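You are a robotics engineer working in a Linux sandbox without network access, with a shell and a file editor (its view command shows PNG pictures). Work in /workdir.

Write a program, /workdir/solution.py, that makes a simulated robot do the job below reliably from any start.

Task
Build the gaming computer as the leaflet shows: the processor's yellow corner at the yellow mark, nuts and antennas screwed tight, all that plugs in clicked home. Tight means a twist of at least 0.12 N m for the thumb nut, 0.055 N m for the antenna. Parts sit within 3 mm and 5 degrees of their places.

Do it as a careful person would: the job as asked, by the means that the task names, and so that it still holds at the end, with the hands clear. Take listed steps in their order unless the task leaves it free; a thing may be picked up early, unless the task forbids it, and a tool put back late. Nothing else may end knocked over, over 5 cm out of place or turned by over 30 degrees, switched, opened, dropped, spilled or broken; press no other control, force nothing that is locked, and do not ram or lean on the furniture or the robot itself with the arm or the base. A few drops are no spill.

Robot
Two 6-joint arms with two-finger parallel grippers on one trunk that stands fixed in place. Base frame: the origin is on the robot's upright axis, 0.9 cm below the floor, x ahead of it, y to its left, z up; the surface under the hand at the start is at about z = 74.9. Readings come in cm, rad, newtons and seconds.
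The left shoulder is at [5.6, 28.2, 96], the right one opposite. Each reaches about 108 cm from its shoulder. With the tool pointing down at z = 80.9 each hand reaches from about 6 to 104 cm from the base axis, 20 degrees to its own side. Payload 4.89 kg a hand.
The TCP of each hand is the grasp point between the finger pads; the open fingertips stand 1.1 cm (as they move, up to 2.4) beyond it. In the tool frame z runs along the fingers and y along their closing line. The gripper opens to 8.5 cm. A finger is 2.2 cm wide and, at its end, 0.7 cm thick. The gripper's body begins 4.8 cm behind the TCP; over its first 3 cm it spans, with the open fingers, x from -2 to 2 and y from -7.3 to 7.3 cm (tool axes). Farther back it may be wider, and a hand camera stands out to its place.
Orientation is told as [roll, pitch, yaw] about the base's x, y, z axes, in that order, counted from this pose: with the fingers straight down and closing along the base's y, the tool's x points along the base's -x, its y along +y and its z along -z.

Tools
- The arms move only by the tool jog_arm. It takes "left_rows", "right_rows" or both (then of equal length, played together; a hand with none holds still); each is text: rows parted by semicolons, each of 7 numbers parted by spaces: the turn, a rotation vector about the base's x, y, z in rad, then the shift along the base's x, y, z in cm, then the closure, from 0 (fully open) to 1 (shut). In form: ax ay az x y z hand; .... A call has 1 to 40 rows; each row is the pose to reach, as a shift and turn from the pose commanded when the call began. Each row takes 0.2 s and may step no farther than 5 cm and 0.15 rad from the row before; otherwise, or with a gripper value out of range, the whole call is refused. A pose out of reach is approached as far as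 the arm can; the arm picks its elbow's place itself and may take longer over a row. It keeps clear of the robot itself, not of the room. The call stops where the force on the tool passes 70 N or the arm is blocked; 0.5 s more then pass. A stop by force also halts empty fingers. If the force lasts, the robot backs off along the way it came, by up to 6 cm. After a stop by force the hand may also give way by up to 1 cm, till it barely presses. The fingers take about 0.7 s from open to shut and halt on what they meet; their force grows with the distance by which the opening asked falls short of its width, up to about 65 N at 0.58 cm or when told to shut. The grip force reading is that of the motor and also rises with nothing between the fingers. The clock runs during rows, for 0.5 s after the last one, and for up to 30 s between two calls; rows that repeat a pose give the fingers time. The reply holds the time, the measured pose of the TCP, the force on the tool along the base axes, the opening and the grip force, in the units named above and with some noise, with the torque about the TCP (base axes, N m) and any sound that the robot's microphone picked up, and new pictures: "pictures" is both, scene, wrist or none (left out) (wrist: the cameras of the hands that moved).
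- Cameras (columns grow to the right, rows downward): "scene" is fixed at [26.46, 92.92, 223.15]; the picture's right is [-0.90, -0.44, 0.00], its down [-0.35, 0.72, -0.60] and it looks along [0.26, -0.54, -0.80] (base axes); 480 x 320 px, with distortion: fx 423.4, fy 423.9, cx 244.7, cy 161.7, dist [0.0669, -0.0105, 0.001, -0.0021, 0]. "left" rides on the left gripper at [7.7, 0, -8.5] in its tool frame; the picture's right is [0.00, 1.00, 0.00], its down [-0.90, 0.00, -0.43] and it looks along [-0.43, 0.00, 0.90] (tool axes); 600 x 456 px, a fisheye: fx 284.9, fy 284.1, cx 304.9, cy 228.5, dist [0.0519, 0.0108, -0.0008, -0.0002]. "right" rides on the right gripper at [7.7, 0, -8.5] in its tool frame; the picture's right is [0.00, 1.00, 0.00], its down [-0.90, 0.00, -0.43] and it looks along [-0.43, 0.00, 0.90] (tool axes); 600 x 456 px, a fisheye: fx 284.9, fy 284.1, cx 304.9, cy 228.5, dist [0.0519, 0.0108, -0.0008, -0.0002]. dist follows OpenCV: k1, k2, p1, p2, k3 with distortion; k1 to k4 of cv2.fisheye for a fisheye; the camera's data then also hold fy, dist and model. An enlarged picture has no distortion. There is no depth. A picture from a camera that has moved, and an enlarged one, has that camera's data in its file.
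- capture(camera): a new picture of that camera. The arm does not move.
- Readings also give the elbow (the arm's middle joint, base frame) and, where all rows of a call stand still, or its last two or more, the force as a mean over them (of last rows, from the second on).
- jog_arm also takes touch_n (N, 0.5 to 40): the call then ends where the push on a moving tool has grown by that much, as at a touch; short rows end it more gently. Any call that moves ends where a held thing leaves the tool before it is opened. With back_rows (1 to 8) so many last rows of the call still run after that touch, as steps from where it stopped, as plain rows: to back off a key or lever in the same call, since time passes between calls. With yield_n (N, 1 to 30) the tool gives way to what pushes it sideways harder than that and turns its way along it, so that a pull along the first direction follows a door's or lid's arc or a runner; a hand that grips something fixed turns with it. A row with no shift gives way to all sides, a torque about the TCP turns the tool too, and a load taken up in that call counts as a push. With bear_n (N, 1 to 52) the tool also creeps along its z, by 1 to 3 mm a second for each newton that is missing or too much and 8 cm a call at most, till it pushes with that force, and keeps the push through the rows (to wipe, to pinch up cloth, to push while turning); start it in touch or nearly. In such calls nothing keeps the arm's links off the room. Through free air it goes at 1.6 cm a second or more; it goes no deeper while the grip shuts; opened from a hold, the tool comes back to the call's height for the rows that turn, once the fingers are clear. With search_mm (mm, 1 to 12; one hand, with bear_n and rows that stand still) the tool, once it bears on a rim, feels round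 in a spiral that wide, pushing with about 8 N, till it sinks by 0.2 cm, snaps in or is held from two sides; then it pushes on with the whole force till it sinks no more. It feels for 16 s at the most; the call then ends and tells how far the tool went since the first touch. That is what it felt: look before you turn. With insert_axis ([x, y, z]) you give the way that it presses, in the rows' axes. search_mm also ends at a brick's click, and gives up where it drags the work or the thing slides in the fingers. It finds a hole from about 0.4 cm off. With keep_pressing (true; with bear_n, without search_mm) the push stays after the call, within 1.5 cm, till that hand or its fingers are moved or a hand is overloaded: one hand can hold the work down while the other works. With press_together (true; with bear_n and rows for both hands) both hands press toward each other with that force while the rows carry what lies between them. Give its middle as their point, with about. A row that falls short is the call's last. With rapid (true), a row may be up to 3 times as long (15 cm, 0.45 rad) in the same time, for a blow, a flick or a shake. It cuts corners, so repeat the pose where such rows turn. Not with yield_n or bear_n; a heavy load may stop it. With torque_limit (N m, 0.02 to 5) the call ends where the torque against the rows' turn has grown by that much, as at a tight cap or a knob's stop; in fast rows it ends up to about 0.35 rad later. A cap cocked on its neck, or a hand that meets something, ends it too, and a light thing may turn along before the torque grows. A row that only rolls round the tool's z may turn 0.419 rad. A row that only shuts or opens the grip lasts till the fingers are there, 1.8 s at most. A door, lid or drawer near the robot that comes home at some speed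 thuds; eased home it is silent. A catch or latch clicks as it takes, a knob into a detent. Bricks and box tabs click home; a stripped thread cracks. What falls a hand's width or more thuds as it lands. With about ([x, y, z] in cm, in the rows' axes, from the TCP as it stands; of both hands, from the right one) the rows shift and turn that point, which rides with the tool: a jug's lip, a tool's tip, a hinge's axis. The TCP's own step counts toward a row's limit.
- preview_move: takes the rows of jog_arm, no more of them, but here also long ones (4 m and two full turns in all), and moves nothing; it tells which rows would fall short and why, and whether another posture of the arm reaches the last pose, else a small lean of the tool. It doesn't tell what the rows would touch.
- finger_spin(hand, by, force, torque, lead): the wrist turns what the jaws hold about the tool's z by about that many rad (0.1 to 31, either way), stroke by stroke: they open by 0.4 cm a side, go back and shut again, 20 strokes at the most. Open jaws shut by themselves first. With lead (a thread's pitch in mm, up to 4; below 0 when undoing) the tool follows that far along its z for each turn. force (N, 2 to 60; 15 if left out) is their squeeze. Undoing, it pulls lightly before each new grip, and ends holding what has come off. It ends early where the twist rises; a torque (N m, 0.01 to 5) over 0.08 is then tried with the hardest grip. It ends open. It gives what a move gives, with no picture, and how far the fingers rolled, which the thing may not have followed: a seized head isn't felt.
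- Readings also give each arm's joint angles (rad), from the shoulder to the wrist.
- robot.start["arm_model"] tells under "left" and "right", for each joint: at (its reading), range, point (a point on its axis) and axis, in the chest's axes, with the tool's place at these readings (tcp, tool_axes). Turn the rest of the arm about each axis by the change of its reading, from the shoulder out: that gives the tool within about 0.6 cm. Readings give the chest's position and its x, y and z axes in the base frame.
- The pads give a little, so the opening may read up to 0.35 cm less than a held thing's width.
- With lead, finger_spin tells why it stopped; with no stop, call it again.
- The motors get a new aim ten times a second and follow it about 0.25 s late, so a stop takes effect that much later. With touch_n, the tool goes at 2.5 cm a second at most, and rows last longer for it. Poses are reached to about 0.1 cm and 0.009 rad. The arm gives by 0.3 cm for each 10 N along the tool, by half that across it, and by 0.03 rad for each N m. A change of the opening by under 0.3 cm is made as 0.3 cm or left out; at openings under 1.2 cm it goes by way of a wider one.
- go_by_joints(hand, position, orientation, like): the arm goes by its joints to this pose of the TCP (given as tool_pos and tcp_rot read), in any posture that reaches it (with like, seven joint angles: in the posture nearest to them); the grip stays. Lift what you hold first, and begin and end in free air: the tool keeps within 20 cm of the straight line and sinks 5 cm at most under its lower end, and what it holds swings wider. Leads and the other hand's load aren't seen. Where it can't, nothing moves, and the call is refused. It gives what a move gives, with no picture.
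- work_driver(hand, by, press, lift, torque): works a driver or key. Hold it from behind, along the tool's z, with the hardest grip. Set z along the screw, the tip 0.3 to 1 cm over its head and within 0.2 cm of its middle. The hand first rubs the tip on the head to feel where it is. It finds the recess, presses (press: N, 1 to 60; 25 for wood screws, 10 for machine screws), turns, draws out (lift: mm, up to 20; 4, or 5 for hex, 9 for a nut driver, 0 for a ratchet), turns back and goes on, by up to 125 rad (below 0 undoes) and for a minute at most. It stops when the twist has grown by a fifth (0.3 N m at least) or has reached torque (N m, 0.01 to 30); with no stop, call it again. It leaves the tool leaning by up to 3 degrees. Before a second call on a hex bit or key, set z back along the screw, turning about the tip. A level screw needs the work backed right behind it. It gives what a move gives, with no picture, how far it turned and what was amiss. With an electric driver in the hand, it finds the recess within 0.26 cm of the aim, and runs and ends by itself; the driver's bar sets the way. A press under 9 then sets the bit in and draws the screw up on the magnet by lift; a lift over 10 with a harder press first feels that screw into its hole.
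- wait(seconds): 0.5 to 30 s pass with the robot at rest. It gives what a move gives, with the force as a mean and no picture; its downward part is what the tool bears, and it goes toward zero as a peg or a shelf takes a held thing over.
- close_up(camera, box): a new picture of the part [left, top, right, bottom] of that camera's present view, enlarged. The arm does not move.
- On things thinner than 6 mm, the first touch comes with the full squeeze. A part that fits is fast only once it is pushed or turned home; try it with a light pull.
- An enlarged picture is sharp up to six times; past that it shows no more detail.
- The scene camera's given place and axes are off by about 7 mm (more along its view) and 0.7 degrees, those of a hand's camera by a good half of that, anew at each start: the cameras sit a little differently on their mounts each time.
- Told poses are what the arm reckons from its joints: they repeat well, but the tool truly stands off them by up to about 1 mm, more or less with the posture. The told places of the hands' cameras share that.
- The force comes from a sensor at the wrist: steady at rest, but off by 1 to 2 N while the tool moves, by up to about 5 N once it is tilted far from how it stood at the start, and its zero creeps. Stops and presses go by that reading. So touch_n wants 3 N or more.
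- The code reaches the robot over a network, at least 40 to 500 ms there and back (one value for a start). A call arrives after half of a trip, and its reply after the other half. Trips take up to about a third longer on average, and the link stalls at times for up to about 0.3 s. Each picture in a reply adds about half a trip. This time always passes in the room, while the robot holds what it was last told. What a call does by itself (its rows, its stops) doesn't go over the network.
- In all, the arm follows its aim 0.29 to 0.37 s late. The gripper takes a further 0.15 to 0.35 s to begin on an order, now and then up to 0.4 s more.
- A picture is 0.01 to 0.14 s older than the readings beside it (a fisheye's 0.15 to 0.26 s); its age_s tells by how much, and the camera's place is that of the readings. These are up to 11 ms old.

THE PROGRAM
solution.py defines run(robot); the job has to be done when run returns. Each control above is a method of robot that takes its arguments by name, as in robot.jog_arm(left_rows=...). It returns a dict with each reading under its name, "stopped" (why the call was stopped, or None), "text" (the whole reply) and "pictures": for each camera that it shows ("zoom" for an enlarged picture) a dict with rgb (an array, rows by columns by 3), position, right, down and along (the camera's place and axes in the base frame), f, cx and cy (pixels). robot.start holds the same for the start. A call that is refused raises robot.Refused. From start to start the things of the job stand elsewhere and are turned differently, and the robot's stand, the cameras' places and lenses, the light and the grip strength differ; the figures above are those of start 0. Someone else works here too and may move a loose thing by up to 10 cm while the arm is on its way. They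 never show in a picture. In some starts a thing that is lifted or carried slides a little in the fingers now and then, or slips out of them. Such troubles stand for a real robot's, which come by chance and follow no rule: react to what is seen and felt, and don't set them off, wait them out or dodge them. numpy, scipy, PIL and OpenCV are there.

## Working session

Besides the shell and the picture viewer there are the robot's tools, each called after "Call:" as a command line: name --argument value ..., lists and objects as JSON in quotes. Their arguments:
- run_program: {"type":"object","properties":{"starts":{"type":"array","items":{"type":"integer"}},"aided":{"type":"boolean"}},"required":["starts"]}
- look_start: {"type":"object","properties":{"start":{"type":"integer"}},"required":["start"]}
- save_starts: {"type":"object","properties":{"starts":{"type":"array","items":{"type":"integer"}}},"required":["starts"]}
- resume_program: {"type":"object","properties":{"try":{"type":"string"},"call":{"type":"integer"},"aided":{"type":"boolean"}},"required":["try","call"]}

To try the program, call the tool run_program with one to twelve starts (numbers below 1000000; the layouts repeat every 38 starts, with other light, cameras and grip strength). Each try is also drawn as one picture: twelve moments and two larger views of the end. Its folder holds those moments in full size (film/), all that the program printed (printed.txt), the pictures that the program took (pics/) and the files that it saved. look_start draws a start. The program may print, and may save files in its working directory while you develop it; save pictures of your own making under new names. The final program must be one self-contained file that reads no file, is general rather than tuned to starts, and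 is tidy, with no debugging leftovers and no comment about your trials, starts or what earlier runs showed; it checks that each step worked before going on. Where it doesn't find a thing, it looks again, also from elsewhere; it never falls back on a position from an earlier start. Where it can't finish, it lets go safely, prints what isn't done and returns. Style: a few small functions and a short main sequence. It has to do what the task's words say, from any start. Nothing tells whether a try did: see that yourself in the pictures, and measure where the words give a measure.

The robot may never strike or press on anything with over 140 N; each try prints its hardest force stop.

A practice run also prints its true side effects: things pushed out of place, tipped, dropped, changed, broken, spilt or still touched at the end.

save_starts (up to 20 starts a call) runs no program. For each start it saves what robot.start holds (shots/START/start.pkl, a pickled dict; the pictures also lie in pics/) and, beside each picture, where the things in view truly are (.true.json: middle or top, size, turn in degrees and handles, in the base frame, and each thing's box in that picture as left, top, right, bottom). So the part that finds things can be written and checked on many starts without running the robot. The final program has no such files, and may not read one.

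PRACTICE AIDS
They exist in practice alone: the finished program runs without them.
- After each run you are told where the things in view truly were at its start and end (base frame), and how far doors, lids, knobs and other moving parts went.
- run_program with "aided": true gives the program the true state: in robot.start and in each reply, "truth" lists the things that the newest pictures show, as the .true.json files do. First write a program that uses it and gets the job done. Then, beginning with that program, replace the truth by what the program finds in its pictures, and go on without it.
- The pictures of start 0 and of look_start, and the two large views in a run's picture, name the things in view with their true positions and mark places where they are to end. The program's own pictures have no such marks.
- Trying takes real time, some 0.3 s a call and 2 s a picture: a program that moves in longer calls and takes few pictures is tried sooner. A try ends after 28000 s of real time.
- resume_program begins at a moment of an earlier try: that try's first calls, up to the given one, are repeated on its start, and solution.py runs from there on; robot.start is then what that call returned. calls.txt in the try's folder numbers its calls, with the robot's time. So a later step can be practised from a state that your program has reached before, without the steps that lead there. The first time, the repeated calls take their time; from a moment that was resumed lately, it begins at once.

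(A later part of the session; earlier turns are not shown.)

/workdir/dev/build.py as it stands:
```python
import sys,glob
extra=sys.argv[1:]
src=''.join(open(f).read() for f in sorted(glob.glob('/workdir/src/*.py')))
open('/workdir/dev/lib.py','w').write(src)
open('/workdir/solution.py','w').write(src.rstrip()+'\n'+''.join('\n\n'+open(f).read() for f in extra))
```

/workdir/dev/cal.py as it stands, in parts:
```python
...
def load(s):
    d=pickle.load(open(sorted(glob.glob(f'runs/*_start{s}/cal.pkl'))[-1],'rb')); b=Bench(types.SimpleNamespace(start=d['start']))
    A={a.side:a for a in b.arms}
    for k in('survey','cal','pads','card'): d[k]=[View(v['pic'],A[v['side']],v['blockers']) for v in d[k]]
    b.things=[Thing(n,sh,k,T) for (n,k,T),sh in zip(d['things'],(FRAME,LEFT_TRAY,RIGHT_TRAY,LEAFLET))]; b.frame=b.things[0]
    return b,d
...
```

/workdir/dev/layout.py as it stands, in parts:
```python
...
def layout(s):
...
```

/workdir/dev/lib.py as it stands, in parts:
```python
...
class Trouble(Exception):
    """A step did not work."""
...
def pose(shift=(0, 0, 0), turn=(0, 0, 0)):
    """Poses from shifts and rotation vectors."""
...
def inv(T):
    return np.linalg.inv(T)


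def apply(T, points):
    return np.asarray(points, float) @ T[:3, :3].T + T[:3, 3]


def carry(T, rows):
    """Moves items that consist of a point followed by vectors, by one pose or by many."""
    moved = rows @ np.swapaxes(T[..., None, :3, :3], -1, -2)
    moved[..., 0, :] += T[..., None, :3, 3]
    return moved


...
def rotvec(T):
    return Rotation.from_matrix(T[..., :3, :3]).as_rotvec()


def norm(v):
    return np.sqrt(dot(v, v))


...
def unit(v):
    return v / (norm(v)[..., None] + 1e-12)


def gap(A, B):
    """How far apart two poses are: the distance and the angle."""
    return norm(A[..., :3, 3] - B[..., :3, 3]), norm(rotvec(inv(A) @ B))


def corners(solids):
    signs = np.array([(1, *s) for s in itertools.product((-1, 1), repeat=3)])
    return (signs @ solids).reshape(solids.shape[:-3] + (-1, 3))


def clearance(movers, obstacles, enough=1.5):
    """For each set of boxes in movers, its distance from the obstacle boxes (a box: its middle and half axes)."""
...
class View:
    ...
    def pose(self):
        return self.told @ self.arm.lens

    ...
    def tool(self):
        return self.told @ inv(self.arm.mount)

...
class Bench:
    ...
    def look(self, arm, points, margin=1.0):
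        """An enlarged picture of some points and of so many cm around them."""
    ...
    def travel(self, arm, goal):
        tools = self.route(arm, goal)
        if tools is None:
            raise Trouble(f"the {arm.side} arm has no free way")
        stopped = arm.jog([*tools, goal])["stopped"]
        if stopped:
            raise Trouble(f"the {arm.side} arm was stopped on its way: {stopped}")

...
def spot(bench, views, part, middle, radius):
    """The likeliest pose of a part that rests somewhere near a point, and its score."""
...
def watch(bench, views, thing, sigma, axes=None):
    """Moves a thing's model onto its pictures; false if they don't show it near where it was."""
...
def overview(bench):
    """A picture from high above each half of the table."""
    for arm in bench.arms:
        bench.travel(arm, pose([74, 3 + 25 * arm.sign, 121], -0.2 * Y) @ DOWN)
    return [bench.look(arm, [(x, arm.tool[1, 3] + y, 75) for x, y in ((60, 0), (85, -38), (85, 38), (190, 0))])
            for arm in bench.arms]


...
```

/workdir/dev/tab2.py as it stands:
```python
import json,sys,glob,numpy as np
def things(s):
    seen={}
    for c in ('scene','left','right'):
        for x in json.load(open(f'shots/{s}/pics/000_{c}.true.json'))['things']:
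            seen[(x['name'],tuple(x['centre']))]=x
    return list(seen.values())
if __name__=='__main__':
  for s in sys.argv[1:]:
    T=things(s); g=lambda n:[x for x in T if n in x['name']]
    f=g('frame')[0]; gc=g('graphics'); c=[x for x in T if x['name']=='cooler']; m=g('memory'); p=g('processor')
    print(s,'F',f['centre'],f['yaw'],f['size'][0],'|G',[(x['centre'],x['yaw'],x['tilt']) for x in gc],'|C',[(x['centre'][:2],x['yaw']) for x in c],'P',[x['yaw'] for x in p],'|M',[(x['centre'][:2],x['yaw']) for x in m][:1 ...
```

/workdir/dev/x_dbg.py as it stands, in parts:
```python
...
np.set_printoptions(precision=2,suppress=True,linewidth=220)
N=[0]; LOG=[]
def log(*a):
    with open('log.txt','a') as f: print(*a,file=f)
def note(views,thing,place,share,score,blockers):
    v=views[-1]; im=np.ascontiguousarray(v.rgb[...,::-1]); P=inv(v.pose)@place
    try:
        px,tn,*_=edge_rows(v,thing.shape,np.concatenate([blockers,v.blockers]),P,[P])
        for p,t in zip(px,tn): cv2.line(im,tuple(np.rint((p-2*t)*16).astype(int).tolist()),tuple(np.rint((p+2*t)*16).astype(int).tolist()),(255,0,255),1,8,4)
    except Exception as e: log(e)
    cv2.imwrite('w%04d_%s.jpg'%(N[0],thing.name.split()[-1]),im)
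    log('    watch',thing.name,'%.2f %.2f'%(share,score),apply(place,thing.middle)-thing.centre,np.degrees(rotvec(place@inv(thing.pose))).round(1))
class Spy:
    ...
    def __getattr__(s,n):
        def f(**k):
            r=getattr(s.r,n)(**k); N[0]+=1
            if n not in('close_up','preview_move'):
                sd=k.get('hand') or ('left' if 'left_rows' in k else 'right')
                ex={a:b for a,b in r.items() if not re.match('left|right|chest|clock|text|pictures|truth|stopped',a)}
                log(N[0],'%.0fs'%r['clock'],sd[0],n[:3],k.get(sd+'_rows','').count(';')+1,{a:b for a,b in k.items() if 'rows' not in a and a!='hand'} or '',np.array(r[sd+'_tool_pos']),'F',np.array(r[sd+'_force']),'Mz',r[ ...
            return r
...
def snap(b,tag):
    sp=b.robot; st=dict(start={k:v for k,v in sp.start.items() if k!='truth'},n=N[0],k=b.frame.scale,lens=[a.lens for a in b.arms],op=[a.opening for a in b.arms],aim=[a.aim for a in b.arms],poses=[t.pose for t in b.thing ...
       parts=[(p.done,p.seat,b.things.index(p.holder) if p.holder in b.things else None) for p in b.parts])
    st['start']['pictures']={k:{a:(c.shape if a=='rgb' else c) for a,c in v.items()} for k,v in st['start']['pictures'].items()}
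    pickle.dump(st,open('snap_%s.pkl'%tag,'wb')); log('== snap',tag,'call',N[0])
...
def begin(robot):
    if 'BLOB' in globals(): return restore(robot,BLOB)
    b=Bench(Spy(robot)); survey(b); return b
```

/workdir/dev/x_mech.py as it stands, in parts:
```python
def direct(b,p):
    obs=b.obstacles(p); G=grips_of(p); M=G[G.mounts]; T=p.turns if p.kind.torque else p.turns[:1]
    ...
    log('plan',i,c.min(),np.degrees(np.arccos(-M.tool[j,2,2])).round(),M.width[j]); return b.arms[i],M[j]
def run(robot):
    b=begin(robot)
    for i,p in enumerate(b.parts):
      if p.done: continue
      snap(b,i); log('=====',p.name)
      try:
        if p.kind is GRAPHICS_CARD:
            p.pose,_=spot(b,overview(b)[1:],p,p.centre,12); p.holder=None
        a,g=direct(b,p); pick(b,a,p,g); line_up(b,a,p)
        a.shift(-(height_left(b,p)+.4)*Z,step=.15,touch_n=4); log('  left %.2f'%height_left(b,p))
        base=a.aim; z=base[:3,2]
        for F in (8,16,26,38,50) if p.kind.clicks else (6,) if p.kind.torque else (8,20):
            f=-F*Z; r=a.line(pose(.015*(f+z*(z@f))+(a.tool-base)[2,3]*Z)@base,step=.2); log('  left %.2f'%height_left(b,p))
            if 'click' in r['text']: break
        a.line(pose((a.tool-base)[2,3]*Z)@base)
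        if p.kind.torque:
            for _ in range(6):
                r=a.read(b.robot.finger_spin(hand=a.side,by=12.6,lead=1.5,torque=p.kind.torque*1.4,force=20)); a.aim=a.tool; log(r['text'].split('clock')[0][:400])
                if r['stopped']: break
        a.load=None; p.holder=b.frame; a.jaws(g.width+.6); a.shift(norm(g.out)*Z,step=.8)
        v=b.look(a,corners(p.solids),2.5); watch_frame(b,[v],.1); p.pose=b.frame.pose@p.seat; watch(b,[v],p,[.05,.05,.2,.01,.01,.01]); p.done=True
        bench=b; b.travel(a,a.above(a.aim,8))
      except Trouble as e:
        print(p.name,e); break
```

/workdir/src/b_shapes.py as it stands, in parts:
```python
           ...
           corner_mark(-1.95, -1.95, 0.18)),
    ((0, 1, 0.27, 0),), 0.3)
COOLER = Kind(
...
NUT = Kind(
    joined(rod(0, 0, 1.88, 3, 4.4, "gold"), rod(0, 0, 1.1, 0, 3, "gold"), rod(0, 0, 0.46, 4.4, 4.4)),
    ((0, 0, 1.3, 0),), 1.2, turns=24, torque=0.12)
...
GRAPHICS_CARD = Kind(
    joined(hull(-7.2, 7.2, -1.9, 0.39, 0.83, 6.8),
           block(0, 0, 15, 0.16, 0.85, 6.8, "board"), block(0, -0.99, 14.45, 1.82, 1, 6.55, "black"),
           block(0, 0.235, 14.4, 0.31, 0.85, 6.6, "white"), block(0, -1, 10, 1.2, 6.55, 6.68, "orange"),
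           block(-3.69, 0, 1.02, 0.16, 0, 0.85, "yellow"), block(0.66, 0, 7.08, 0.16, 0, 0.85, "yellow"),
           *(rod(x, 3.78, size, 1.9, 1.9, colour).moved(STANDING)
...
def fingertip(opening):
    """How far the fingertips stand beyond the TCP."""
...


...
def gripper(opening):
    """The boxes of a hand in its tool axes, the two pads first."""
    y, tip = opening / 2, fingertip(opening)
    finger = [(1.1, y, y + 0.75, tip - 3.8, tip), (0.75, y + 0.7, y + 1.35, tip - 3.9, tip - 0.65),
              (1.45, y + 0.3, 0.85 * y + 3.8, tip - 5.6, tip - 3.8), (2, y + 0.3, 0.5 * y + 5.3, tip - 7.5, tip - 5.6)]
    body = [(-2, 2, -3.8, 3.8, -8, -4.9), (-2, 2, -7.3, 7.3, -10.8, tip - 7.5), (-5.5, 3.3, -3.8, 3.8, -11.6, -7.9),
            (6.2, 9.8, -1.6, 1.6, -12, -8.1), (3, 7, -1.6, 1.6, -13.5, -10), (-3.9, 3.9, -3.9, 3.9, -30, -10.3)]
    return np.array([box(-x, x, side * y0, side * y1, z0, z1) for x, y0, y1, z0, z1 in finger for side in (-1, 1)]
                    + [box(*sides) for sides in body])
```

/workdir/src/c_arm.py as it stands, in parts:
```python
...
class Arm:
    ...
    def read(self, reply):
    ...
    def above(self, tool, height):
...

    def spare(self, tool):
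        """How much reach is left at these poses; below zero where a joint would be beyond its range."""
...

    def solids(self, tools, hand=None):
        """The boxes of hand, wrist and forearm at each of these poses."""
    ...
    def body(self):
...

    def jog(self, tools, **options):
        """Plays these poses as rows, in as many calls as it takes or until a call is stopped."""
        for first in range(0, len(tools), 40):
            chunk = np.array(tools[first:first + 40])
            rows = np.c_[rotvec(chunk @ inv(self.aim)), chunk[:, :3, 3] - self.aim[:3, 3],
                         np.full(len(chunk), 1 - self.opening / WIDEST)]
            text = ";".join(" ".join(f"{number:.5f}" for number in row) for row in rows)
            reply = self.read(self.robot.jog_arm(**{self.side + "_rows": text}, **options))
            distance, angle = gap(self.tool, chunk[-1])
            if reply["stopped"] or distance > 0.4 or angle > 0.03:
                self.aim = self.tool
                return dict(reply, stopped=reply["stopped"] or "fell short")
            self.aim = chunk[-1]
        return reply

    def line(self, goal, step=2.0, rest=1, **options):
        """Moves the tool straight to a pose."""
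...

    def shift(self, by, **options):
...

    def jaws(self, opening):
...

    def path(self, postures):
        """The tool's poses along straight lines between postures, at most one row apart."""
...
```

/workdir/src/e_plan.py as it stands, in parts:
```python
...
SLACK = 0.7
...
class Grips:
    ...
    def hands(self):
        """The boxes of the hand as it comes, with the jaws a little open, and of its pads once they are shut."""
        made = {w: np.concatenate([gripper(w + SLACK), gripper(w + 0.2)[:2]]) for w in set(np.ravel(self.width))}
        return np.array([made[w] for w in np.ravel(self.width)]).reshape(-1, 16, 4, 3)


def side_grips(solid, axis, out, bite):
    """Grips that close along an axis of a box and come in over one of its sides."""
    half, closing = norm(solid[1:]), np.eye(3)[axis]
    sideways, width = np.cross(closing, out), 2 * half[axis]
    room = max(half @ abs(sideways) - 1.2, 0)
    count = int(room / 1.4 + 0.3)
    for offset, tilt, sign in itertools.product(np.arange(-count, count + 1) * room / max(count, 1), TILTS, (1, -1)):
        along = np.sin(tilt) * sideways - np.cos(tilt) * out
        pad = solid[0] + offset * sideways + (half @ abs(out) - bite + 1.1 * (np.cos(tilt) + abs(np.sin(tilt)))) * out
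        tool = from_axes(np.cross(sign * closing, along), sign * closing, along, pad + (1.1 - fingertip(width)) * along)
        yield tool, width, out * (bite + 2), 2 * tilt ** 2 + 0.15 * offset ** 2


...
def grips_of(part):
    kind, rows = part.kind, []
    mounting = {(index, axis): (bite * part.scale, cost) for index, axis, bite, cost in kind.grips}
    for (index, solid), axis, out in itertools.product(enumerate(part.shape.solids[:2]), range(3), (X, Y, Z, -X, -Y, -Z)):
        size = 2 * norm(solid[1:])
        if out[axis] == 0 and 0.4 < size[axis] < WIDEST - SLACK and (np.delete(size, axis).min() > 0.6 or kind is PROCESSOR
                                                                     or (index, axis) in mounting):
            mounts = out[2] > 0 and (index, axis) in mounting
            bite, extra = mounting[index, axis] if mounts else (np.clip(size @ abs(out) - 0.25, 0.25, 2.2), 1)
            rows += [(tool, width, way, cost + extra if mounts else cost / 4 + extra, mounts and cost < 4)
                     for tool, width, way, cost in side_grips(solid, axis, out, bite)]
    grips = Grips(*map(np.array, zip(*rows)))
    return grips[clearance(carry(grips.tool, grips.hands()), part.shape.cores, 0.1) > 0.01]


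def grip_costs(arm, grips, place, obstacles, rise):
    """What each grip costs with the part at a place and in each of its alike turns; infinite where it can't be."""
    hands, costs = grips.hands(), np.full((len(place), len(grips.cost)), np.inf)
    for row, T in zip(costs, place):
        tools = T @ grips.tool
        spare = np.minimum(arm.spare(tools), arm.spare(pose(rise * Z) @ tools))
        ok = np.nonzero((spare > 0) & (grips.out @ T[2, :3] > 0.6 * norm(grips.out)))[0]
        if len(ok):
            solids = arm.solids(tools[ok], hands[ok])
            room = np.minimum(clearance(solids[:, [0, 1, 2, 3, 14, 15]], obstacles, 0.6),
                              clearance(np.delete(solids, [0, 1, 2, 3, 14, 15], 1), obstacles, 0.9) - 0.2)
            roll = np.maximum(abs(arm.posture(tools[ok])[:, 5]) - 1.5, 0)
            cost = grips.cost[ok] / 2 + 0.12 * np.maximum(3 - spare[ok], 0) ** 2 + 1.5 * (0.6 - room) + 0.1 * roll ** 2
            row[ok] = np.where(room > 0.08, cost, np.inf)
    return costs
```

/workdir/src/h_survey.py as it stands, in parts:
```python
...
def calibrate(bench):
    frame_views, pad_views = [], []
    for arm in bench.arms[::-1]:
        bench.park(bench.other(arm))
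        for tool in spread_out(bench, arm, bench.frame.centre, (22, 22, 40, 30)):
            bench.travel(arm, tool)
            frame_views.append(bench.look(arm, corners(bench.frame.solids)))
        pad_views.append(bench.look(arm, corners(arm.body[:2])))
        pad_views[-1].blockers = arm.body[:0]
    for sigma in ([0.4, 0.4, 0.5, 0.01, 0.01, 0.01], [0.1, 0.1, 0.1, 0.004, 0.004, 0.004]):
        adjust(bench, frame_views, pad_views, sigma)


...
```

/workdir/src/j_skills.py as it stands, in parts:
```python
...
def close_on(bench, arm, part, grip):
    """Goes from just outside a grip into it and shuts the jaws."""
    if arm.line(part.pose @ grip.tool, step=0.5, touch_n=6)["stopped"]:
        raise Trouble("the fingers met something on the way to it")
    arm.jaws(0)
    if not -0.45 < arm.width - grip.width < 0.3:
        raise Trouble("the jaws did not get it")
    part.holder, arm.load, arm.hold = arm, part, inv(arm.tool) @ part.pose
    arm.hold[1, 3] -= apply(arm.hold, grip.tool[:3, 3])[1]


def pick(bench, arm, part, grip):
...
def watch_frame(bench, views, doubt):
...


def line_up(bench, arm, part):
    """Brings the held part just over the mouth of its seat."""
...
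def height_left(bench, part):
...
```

View /workdir/dev/m.png

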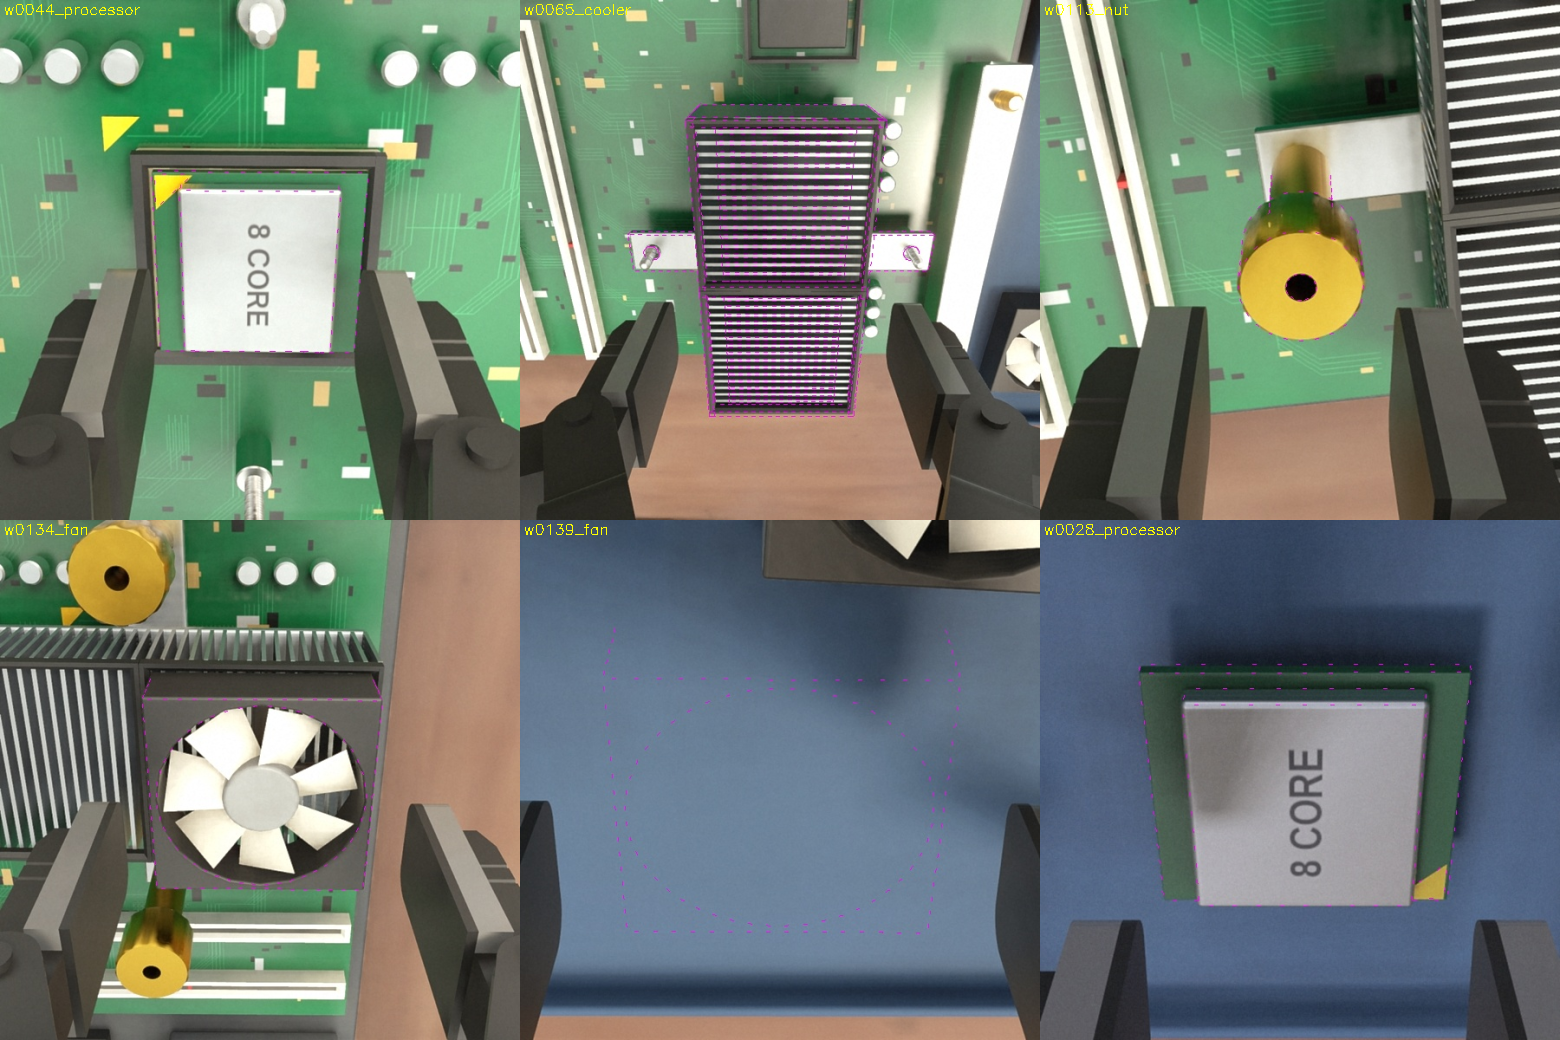

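```bash
cd /workdir; cat dev/layout.py; python - <<'E'
import json,glob
f=sorted(glob.glob('shots/0/pics/*.true.json'))[-1]; d=json.load(open(f)); print(type(d), list(d)[:5] if isinstance(d,dict) else '')
L=d if isinstance(d,list) else d['things']
print(L[0]); print([x.get('name') for x in L])
E
cat dev/card2.py | head -40
```

```text
import sys,os,pickle,types
sys.path.insert(0,'/workdir/dev'); os.chdir('/workdir')
from lib import *
from tab2 import things
np.set_printoptions(precision=2,suppress=True,linewidth=200)
def truth(s):
    T=things(s); g=lambda n:[x for x in T if x['name']==n]
    f=g('computer frame')[0]; k=f['size'][0]/33; z=f['foot_top_z'][0]
    P=lambda x:pose([*x['centre'][:2],z],np.radians(x['yaw'])*Z)
    return k,P(f),P(g('cooler')[0])@pose([-4.5*k,4.5*k,0]),P(g('sound card')[0])@pose([-6.5*k,6.2*k,0]),g('graphics card')[0]
def layout(s):
    k,F,L,R,gc=truth(s); z=F[2,3]
    frame=Thing('frame',FRAME,k,F); trays=dict(left=Thing('l',LEFT_TRAY,k,L),right=Thing('r',RIGHT_TRAY,k,R))
    parts=[Part(n,kd,trays[t],a,b) for n,kd,t,a,b in STEPS]
    g=parts[11]; t=np.radians(gc['tilt'])
    if t>1: t=np.pi/2
    g.pose=pose([*gc['centre'][:2],z+1.15*k if t>1 else gc['centre'][2]],np.radians(gc['yaw'])*Z)@pose(turn=t*X)@pose(-g.middle)
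    r=types.SimpleNamespace(start=pickle.load(open(f'shots/{s}/start.pkl','rb')))
    return k,frame,trays,parts,[Arm(r,x) for x in('left','right')]
if __name__=='__main__':
  import time
  for s in map(int,sys.argv[1:]):
    k,frame,trays,parts,arms=layout(s); out=[]; t0=time.time()
    for p in parts:
        obs=np.concatenate([box(40,200,-99,99,0,frame.pose[2,3])[None]]+[t.solids for t in [frame,*trays.values(),*parts] if t is not p])
        G=grips_of(p); M=G[G.mounts]; seat=frame.pose@p.seat
        a=[grip_costs(A,M,p.pose@p.turns,obs,3) for A in arms]; b=[grip_costs(A,M,pose(.25*Z)@seat@p.turns,obs,3) for A in arms]
        c=np.array([x.min(0)+y.min(0) for x,y in zip(a,b)]); i,j=np.unravel_index(c.argmin(),c.shape)
        if np.isfinite(c.min()): 
            t='%s%d'%('LR'[i],round(np.degrees(np.arccos(-M.tool[j,2,2]))))
            if p.kind.torque: t+='/%.0f'%max(A.spare(pose(seat[:3,3]+Z*(5.5 if p.kind is NUT else 8.5))@DOWN) for A in arms)
        else:
            t='**'+('s' if min(grip_costs(A,G,p.pose@p.turns,obs,3).min() for A in arms)==np.inf else '')+('d' if np.min(b)==np.inf else '')
        out.append(p.name.split()[-1][:3]+':'+t); p.pose=seat
    print(s,' '.join(out),flush=True)
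<class 'dict'> ['time_s', 'things']
{'name': 'computer frame', 'centre': [77.7, 2.2, 77.2], 'size': [32.8, 20.9, 4.6], 'yaw': -90.0, 'tilt': 0, 'foot_top_z': [74.9, 79.5], 'box': [193, 130, 272, 206]}
['computer frame', 'processor', 'cooler', 'thumb nut', 'cooler fan', 'antenna', 'thumb nut', 'cooler fan', 'antenna', 'small heat sink', 'memory stick', 'memory stick', 'power module', 'sound card', 'graphics card', 'purple drive']
from layout import *
C=pickle.load(open('dev/cards.pk','rb'))
def scene(s):
    k,frame,trays,parts,arms=layout(s); g=parts[11]; extra=[]
    if s in C: g.pose=C[s]['card']; extra=[Thing('l',LEAFLET,1.01,C[s]['leaflet'])]
    for p in parts[:11]: p.pose=frame.pose@p.seat; p.done=True
    obs=np.concatenate([box(40,200,-99,99,0,frame.pose[2,3])[None]]+[t.solids for t in [frame,*trays.values(),*parts,*extra] if t is not g])
    return k,g,obs,arms
def cands(k,yaws,rolls):
    out=[]
    for off,tilt,sg,bite,yw,rl in itertools.product((-7,-6.2,-5.4,-3,0,3,5.4,6.2,7),np.radians(np.arange(-70,71,10)),(1,-1),(1.0,1.9),yaws,rolls):
        w=(5.97 if abs(off)>5 else 6.8)*k; al=np.sin(tilt)*X-np.cos(tilt)*Y
        mid=np.array([off*k,.39*k-bite+1.1*(np.cos(tilt)+abs(np.sin(tilt))),6.8*k-w/2]); op=min(8.5,w+.7+abs(yw)*.08+abs(rl)*.05)
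        T=about(mid,np.radians([0,0,0,rl,yw,0]))@from_axes(np.cross(sg*Z,al),sg*Z,al,mid+(1.1-fingertip(w))*al)
        out.append((T,op,w,(off,round(np.degrees(tilt)),sg,bite,yw,rl)))
    return out
if __name__=='__main__':
 for s in (1,3,4,6,7,8,10,11,12,13,14,15,16,17,19,20,21,22,23,24):
    k,g,obs,arms=scene(s); A=arms[1]; res=[]
    def test(P,c):
        T=P@np.array([x[0] for x in c]); sp=A.spare(pose(2*Z)@T); sp=np.minimum(sp,A.spare(T)); ok=np.nonzero(sp>-6)[0]
        if not len(ok): return '--'
        H=np.array([np.concatenate([gripper(c[i][1]),gripper(c[i][2])[:2]]) for i in ok]); cl=clearance(A.solids(T[ok],H),obs,.5); ok=ok[cl>.1]
        if not len(ok): return '--'
        i=ok[sp[ok].argmax()]; return '%.0f'%sp[i]+(str(c[i][3][:2]).replace(' ','') if sp[i]>0 and P is g.pose else '')
    c0=cands(k,[0],[0]); res=[test(g.pose,c0),'y15',test(g.pose,cands(k,[-15,15],[0])),'r10',test(g.pose,cands(k,[0],[-10,10])),'yr',test(g.pose,cands(k,[-15,15],[-8,8])),'|']
    ax=unit(g.pose[:3,0]*[1,1,0]); ax*=np.sign(ax[1])
    for e in(-1,1):
        res+=[test(about(g.centre+7*e*ax,np.radians([0,0,0,0,0,a*e]))@g.pose,c0) for a in(15,30,45,60)]+['|']
    print(s,*res,flush=True)
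```

```bash
cd /workdir; python - <<'E'
import re
def sub(f,a,b):
    s=open(f).read(); assert a in s,(f,a); open(f,'w').write(s.replace(a,b))
sub('src/e_plan.py',"- bite + 1.1 * (np.cos(tilt) + abs(np.sin(tilt)))) * out","- bite + 0.5 + 0.6 * (np.cos(tilt) + abs(np.sin(tilt)))) * out")
sub('src/e_plan.py',"2 * tilt ** 2 + 0.15 * offset ** 2","1.6 * tilt ** 2 + 0.6 * abs(tilt) / bite + 0.15 * offset ** 2")
sub('src/b_shapes.py',"((0, 1, 0.27, 0),), 0.3)","((0, 1, 0.3, 0),), 0.3)")
sub('src/j_skills.py','''    if arm.line(part.pose @ grip.tool, step=0.5, touch_n=6)["stopped"]:
        raise Trouble("the fingers met something on the way to it")
    arm.jaws(0)
''','''    shallow = norm(grip.out) < 2.5
    arm.line(part.pose @ pose(-0.2 * shallow * unit(grip.out)) @ grip.tool, step=0.1 if shallow else 0.4, touch_n=4)
    if gap(arm.tool, part.pose @ grip.tool)[0] > 0.25:
        raise Trouble("the fingers met something on the way to it")
    arm.jaws(grip.width - 0.25 if shallow else 0)
''')
sub('src/c_arm.py','''            if reply["stopped"] or distance > 0.4 or angle > 0.03:
                self.aim = self.tool
                return dict(reply, stopped=reply["stopped"] or "fell short")
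            self.aim = chunk[-1]
''','''            self.aim = self.tool if reply["stopped"] or distance > 0.15 or angle > 0.02 else chunk[-1]
            if reply["stopped"] or distance > 0.6 or angle > 0.05:
                return dict(reply, stopped=reply["stopped"] or "fell short")
''')
sub('dev/x_dbg.py',"            if n not in('close_up'","            if 'truth' in r: TRUTH[:]=r['truth'] if isinstance(r['truth'],list) else r['truth']['things']\n            if n not in('close_up'")
sub('dev/x_dbg.py',"N=[0]; LOG=[]","N=[0]; TRUTH=[]\ndef true_off(thing,place):\n    c=apply(place,thing.middle); L=[t for t in TRUTH if thing.name.split()[-1] in t['name'] and 'centre' in t]\n    if not L: return ''\n    t=min(L,key=lambda t:norm(c-t['centre'])); return 'TRUE %s foot %.2f tilt %s'%((t['centre']-c).round(2),t['foot_top_z'][0]-corners(carry(place,thing.shape.solids))[:,2].min(),t.get('tilt'))")
sub('dev/x_dbg.py',"np.degrees(rotvec(place@inv(thing.pose))).round(1))","np.degrees(rotvec(place@inv(thing.pose))).round(1),true_off(thing,place))")
sub('dev/x_dbg.py',"[:110]","[:250].replace('the force on the tool changed by as much as was asked; the commanded pose now','touch')")
s=open('dev/x_mech.py').read()
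s=s[:s.index('def run')]+'''def run(robot):
    b=begin(robot)
    for i,p in enumerate(b.parts):
      if p.done or p.kind is NUT or i in(5,8,14): continue
      snap(b,i); log('=====',p.name)
      try:
        if p.kind is GRAPHICS_CARD:
            p.pose,_=spot(b,overview(b)[1:],p,p.centre,12); p.holder=None
        a,g=direct(b,p); pick(b,a,p,g); line_up(b,a,p)
        r=a.jog([a.aim]*5,bear_n=50 if p.kind.clicks else 8 if p.kind.torque else 20,search_mm=3,insert_axis=[0,0,-1]); a.aim=a.tool
        log('  left %.2f'%height_left(b,p),[l for l in r['text'].split('\\n') if not re.match('left_|right_|chest|clock',l)])
        if p.kind.torque:
            for _ in range(6):
                r=a.read(b.robot.finger_spin(hand=a.side,by=12.6,lead=.7,torque=p.kind.torque*1.4,force=20)); a.aim=a.tool
                if r['stopped']: break
            log([l for l in r['text'].split('\\n') if not re.match('left_|right_|chest|clock',l)])
        a.load=None; p.holder=b.frame; a.jaws(g.width+.6); a.shift(norm(g.out)*Z,step=.8)
        v=b.look(a,corners(p.solids),2.5); watch_frame(b,[v],.1); p.pose=b.frame.pose@p.seat; watch(b,[v],p,[.05,.05,.3,.01,.01,.01]); p.done=True
        b.travel(a,a.above(a.aim,8))
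      except Trouble as e:
        print(p.name,e); a.load=None; a.jaws(a.width+1); a.shift(5*Z)
'''
open('dev/x_mech.py','w').write(s)
E
python dev/build.py dev/x_dbg.py dev/x_mech.py; python - <<'E'
import sys; sys.path.insert(0,'/workdir/dev')
from layout import *
k,frame,trays,parts,arms=layout(2); G=grips_of(parts[0]); M=G[G.mounts]; print(np.degrees(np.arccos(-M.tool[:,2,2])),M.cost)
E
```

```text
[0. 0.] [0. 0.]
```

```bash
cd /workdir; cat > dev/ed.py <<'E'
def sub(f,a,b):
    s=open(f).read(); assert a in s,(f,a); open(f,'w').write(s.replace(a,b))
E
python - <<'E'
import sys; sys.path.insert(0,'dev')
from ed import sub
sub('src/b_shapes.py','''    """The boxes of a hand in its tool axes, the two pads first."""
    y, tip = opening / 2, fingertip(opening)
    finger = [(1.1, y, y + 0.75, tip - 3.8, tip), (0.75, y + 0.7, y + 1.35, tip - 3.9, tip - 0.65),
''','''    """The boxes of a hand in its tool axes: four for the pads, two for their backs, and then the rest."""
    y, tip = opening / 2, fingertip(opening)
    finger = [(0.7, y, y + 0.75, tip - 3.8, tip), (1.1, y, y + 0.75, tip - 3.8, tip - 0.4),
              (0.75, y + 0.7, y + 1.35, tip - 3.9, tip - 0.65),
''')
sub('src/e_plan.py','''        """The boxes of the hand as it comes, with the jaws a little open, and of its pads once they are shut."""
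        made = {w: np.concatenate([gripper(w + SLACK), gripper(w + 0.2)[:2]]) for w in set(np.ravel(self.width))}
        return np.array([made[w] for w in np.ravel(self.width)]).reshape(-1, 16, 4, 3)''','''        """The boxes of the pads once they are shut, and of the hand as it comes with the jaws a little open."""
        made = {w: np.concatenate([gripper(w + 0.2)[:4], gripper(w + SLACK)]) for w in set(np.ravel(self.width))}
        return np.array([made[w] for w in np.ravel(self.width)])''')
sub('src/e_plan.py','''np.minimum(clearance(solids[:, [0, 1, 2, 3, 14, 15]], obstacles, 0.6),
                              clearance(np.delete(solids, [0, 1, 2, 3, 14, 15], 1), obstacles, 0.9) - 0.2)''','''np.minimum(clearance(solids[:, :10], obstacles, 0.6), clearance(solids[:, 10:], obstacles, 0.9) - 0.2)''')
sub('src/e_plan.py',"0.1) > 0.01]","0.1) > -0.02]")
sub('src/h_survey.py',"arm.body[:2]","arm.body[:4]")
E
python dev/build.py dev/x_dbg.py dev/x_mech.py; python dev/layout.py 0 2 5 9 18
```

```text
0 pro:L0 coo:L0 nut:L0/11 nut:L0/7 fan:L0 fan:L0 sin:L0 sti:R7 sti:R15 mod:R7 car:R0 car:R8 dri:R0 dri:R0 dri:R0 key:R0 ant:L0/7 ant:L0/16
2 pro:L8 coo:L7 nut:L15/25 nut:L7/19 fan:L0 fan:L15 sin:L23 sti:R0 sti:R7 mod:R0 car:R0 car:R0 dri:R0 dri:R7 dri:R0 key:R0 ant:L7/29 ant:L23/22
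5 pro:L8 coo:L30 nut:L23/-6 nut:L7/3 fan:L15 fan:L23 sin:L15 sti:R7 sti:R15 mod:R7 car:R7 car:R38 dri:R0 dri:R0 dri:R0 key:R0 ant:L38/-6 ant:L23/-7
9 pro:L0 coo:L0 nut:L0/15 nut:L0/7 fan:L0 fan:L0 sin:L0 sti:R0 sti:R15 mod:R0 car:R0 car:R8 dri:R23 dri:R15 dri:R15 key:L30 ant:L0/19 ant:L0/18
18 pro:** coo:L15 nut:L23/-6 nut:L15/-1 fan:L23 fan:L15 sin:L0 sti:R7 sti:R15 mod:R15 car:R0 car:R23 dri:R0 dri:R0 dri:R0 key:R0 ant:L38/-12 ant:L15/-3
```

```bash
cd /workdir; python - <<'E'
import sys; sys.path.insert(0,'dev')
from ed import sub
sub('src/e_plan.py',"grips.cost[ok] / 2 + 0.12 * np.maximum(3 - spare[ok], 0) ** 2 + 1.5 * (0.6 - room) + 0.1 * roll ** 2","grips.cost[ok] + 0.15 * np.maximum(3 - spare[ok], 0) ** 2 + 6 * (0.6 - room) ** 3 + 0.1 * roll ** 2")
E
python dev/build.py dev/x_dbg.py dev/x_mech.py; python dev/layout.py 2 5 9
```

```text
2 pro:L0 coo:R0 nut:L7/25 nut:L7/19 fan:L0 fan:L15 sin:L23 sti:R0 sti:R0 mod:R0 car:R0 car:R0 dri:R0 dri:R7 dri:R0 key:R0 ant:L7/29 ant:L23/22
5 pro:L8 coo:L23 nut:L23/-6 nut:L7/3 fan:L15 fan:L23 sin:L7 sti:R0 sti:R15 mod:R7 car:R7 car:R38 dri:R0 dri:R0 dri:R0 key:R0 ant:L38/-6 ant:L23/-7
9 pro:L0 coo:L0 nut:L0/15 nut:L0/7 fan:L0 fan:L0 sin:L0 sti:R0 sti:R15 mod:R0 car:R0 car:R8 dri:R23 dri:R30 dri:R15 key:R23 ant:L0/19 ant:L0/18
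```

Call:
run_program --starts '[38,2,5,9]' --aided true

```text
start 38: the program ran to its end; ended at 733 s after 256 calls; force stops 0; side effects: none; picture: runs/015_start38/film.png
truly, at the start (base frame, cm): computer frame middle [77.7, 2.2, 77.2], turned -90.0 degrees; processor middle [71.6, 38.6, 76.4], turned -93.0 degrees; cooler middle [75.4, 27.0, 77.0], turned -92.0 degrees; thumb nut middle [77.4, 40.4, 77.5], turned -92.0 degrees; cooler fan middle [88.0, 29.7, 76.1], turned -92.0 degrees; antenna middle [90.3, 39.9, 79.6], turned -92.0 degrees; thumb nut middle [77.2, 35.9, 77.5], turned -92.0 degrees; cooler fan middle [87.7, 23.0, 76.1], turned -92.0 degrees; antenna middle [90.1, 35.4, 79.6], turned -93.0 degrees; small heat sink middle [83.8, 37.8, 76.1], turned -93.0 degrees; memory stick middle [76.6, -19.7, 77.3], turned -88.0 degrees; memory stick middle [76.7, -23.6, 77.3], turned -88.0 degrees; power module middle [71.0, -35.4, 77.0], turned -88.0 degrees; sound card middle [74.8, -35.3, 77.8], turned -88.0 degrees; graphics card middle [95.2, -20.1, 78.5], turned -104.0 degrees; purple drive middle [78.8, -34.7, 80.3], turned -88.0 degrees
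truly, at the end (base frame, cm): computer frame middle [77.3, 2.2, 77.2], turned -89.0 degrees; processor middle [80.7, 10.1, 77.4], turned -88.0 degrees; cooler middle [80.8, 10.1, 79.4], turned -89.0 degrees; thumb nut middle [77.3, 40.6, 77.5], turned -92.0 degrees; cooler fan middle [87.9, 30.0, 76.1], turned -92.0 degrees; antenna middle [75.0, 17.1, 82.8], turned 12.0 degrees; thumb nut middle [77.2, 36.1, 77.5], turned -92.0 degrees; cooler fan middle [83.6, 10.1, 81.7], turned -89.0 degrees; antenna middle [85.4, 17.3, 82.8], turned 13.0 degrees; small heat sink middle [72.1, 10.5, 78.0], turned -89.0 degrees; memory stick middle [79.9, 1.5, 78.9], turned -89.0 degrees; memory stick middle [76.7, -23.6, 77.3], turned -88.0 degrees; power module middle [71.6, -0.1, 78.6], turned -89.0 degrees; sound card middle [68.7, -0.6, 79.5], turned -89.0 degrees; graphics card middle [95.2, -20.1, 78.5], turned -104.0 degrees; purple drive middle [76.1, -9.4, 81.7], turned -89.0 degrees
graphics card it is not where it was

start 2: the program ran to its end; ended at 762 s after 259 calls; force stops 0; side effects: none; picture: runs/015_start2/film.png
truly, at the start (base frame, cm): computer frame middle [78.0, -15.2, 75.8], turned 63.0 degrees; processor middle [74.3, 23.6, 75.0], turned -96.0 degrees; cooler middle [77.1, 12.6, 75.7], turned -96.0 degrees; thumb nut middle [79.8, 24.9, 76.1], turned -96.0 degrees; cooler fan middle [88.9, 14.3, 74.8], turned -96.0 degrees; antenna middle [91.8, 23.5, 78.1], turned -96.0 degrees; thumb nut middle [79.4, 20.7, 76.1], turned -96.0 degrees; cooler fan middle [88.2, 8.1, 74.8], turned -96.0 degrees; antenna middle [91.3, 19.4, 78.1], turned -96.0 degrees; small heat sink middle [85.6, 22.2, 74.8], turned -96.0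 degrees; memory stick middle [75.5, -39.3, 75.9], turned -98.0 degrees; memory stick middle [75.0, -42.9, 75.9], turned -98.0 degrees; power module middle [68.1, -52.9, 75.7], turned -98.0 degrees; sound card middle [71.5, -53.4, 76.4], turned -98.0 degrees; graphics card middle [87.1, -47.6, 77.3], turned -98.0 degrees; purple drive middle [75.2, -53.4, 78.7], turned -98.0 degrees
truly, at the end (base frame, cm): computer frame middle [78.2, -14.7, 75.8], turned 61.0 degrees; processor middle [71.8, -19.4, 76.1], turned 61.0 degrees; cooler middle [71.8, -19.5, 77.9], turned 61.0 degrees; thumb nut middle [79.8, 24.9, 76.1], turned -96.0 degrees; cooler fan middle [88.9, 14.3, 74.8], turned -96.0 degrees; antenna middle [73.1, -27.7, 81.3], turned -151.0 degrees; thumb nut middle [79.4, 20.7, 76.1], turned -96.0 degrees; cooler fan middle [69.6, -18.3, 79.9], turned 61.0 degrees; antenna middle [64.6, -23.0, 81.1], turned -93.0 degrees; small heat sink middle [78.4, -23.8, 76.6], turned -118.0 degrees; memory stick middle [76.4, -12.9, 77.5], turned 61.0 degrees; memory stick middle [75.0, -42.9, 75.9], turned -98.0 degrees; power module middle [83.9, -15.5, 77.1], turned 61.0 degrees; sound card middle [86.4, -16.5, 77.9], turned 61.0 degrees; graphics card middle [87.1, -47.6, 77.3], turned -98.0 degrees; purple drive middle [84.5, -5.9, 80.0], turned 61.0 degrees
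graphics card the left arm was stopped on its way: fell short
second antenna the frame is not where it was

start 5: the program ran to its end; ended at 595 s after 254 calls; force stops 0; side effects: none; picture: runs/015_start5/film.png
truly, at the start (base frame, cm): computer frame middle [81.8, 3.2, 75.3], turned 177.0 degrees; processor middle [71.9, 46.4, 74.5], turned -93.0 degrees; cooler middle [75.5, 34.7, 75.2], turned -93.0 degrees; thumb nut middle [77.7, 48.0, 75.6], turned -93.0 degrees; cooler fan middle [88.1, 37.2, 74.2], turned -93.0 degrees; antenna middle [90.6, 47.3, 77.8], turned -93.0 degrees; thumb nut middle [77.5, 43.5, 75.6], turned -93.0 degrees; cooler fan middle [87.7, 30.5, 74.2], turned -93.0 degrees; antenna middle [90.4, 42.8, 77.8], turned -93.0 degrees; small heat sink middle [84.1, 45.4, 74.2], turned -93.0 degrees; memory stick middle [80.0, -15.8, 75.4], turned -89.0 degrees; memory stick middle [80.1, -19.8, 75.4], turned -89.0 degrees; power module middle [74.4, -31.6, 75.2], turned -89.0 degrees; sound card middle [78.2, -31.5, 76.0], turned -89.0 degrees; graphics card middle [93.8, -22.6, 76.9], turned -89.0 degrees; purple drive middle [82.2, -30.9, 78.4], turned -89.0 degrees
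truly, at the end (base frame, cm): computer frame middle [82.1, 3.9, 75.3], turned 177.0 degrees; processor middle [89.7, -0.1, 75.6], turned 177.0 degrees; cooler middle [89.7, -0.2, 77.6], turned 177.0 degrees; thumb nut middle [77.7, 48.0, 75.6], turned -93.0 degrees; cooler fan middle [88.1, 37.2, 74.2], turned -93.0 degrees; antenna middle [97.1, 5.1, 81.2], turned -110.0 degrees; thumb nut middle [77.5, 43.5, 75.6], turned -93.0 degrees; cooler fan middle [89.5, -2.9, 79.9], turned 177.0 degrees; antenna middle [96.6, -5.3, 81.2], turned -110.0 degrees; small heat sink middle [90.9, 8.4, 76.1], turned 176.0 degrees; memory stick middle [81.2, 1.4, 77.0], turned 177.0 degrees; memory stick middle [80.1, -19.8, 75.4], turned -89.0 degrees; power module middle [80.2, 9.8, 76.7], turned 177.0 degrees; sound card middle [80.0, 12.7, 78.1], turned 178.0 degrees; graphics card middle [93.8, -22.6, 76.9], turned -89.0 degrees; purple drive middle [70.7, 5.9, 79.8], turned 177.0 degrees
graphics card it is not where it was

start 9: the program ran to its end; ended at 781 s after 255 calls; force stops 0; side effects: none; picture: runs/015_start9/film.png
truly, at the start (base frame, cm): computer frame middle [82.9, -2.4, 76.1], turned -3.0 degrees; processor middle [73.2, 38.4, 75.3], turned -92.0 degrees; cooler middle [77.1, 27.1, 76.0], turned -92.0 degrees; thumb nut middle [78.9, 40.2, 76.4], turned -92.0 degrees; cooler fan middle [89.3, 29.9, 75.0], turned -92.0 degrees; antenna middle [91.6, 39.8, 78.5], turned -92.0 degrees; thumb nut middle [78.8, 35.8, 76.4], turned -92.0 degrees; cooler fan middle [89.1, 23.3, 75.0], turned -92.0 degrees; antenna middle [91.5, 35.4, 78.5], turned -92.0 degrees; small heat sink middle [85.2, 37.9, 75.0], turned -92.0 degrees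; memory stick middle [79.0, -19.3, 76.2], turned -88.0 degrees; memory stick middle [79.1, -23.2, 76.2], turned -88.0 degrees; power module middle [73.6, -34.8, 76.0], turned -88.0 degrees; sound card middle [77.3, -34.7, 76.8], turned -88.0 degrees; graphics card middle [97.8, -29.7, 77.4], turned -110.0 degrees; purple drive middle [81.2, -34.1, 79.1], turned -88.0 degrees
truly, at the end (base frame, cm): computer frame middle [83.4, -1.5, 76.1], turned -6.0 degrees; processor middle [76.3, 2.8, 76.4], turned -6.0 degrees; cooler middle [76.3, 2.8, 78.3], turned -6.0 degrees; thumb nut middle [78.9, 40.2, 76.4], turned -92.0 degrees; cooler fan middle [89.3, 29.9, 75.0], turned -92.0 degrees; antenna middle [68.7, -1.9, 81.6], turned -11.0 degrees; thumb nut middle [78.8, 35.8, 76.4], turned -92.0 degrees; cooler fan middle [76.6, 5.5, 80.6], turned -6.0 degrees; antenna middle [69.7, 8.3, 81.6], turned -14.0 degrees; small heat sink middle [74.7, -5.5, 76.9], turned -7.0 degrees; memory stick middle [84.4, 0.9, 77.9], turned -6.0 degrees; memory stick middle [79.1, -23.2, 76.2], turned -88.0 degrees; power module middle [84.9, -7.4, 77.5], turned -6.0 degrees; sound card middle [85.0, -10.3, 78.7], turned -6.0 degrees; graphics card middle [97.8, -29.7, 77.4], turned -110.0 degrees; purple drive middle [94.5, -4.1, 80.5], turned -6.0 degrees
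graphics card it is not where it was
```

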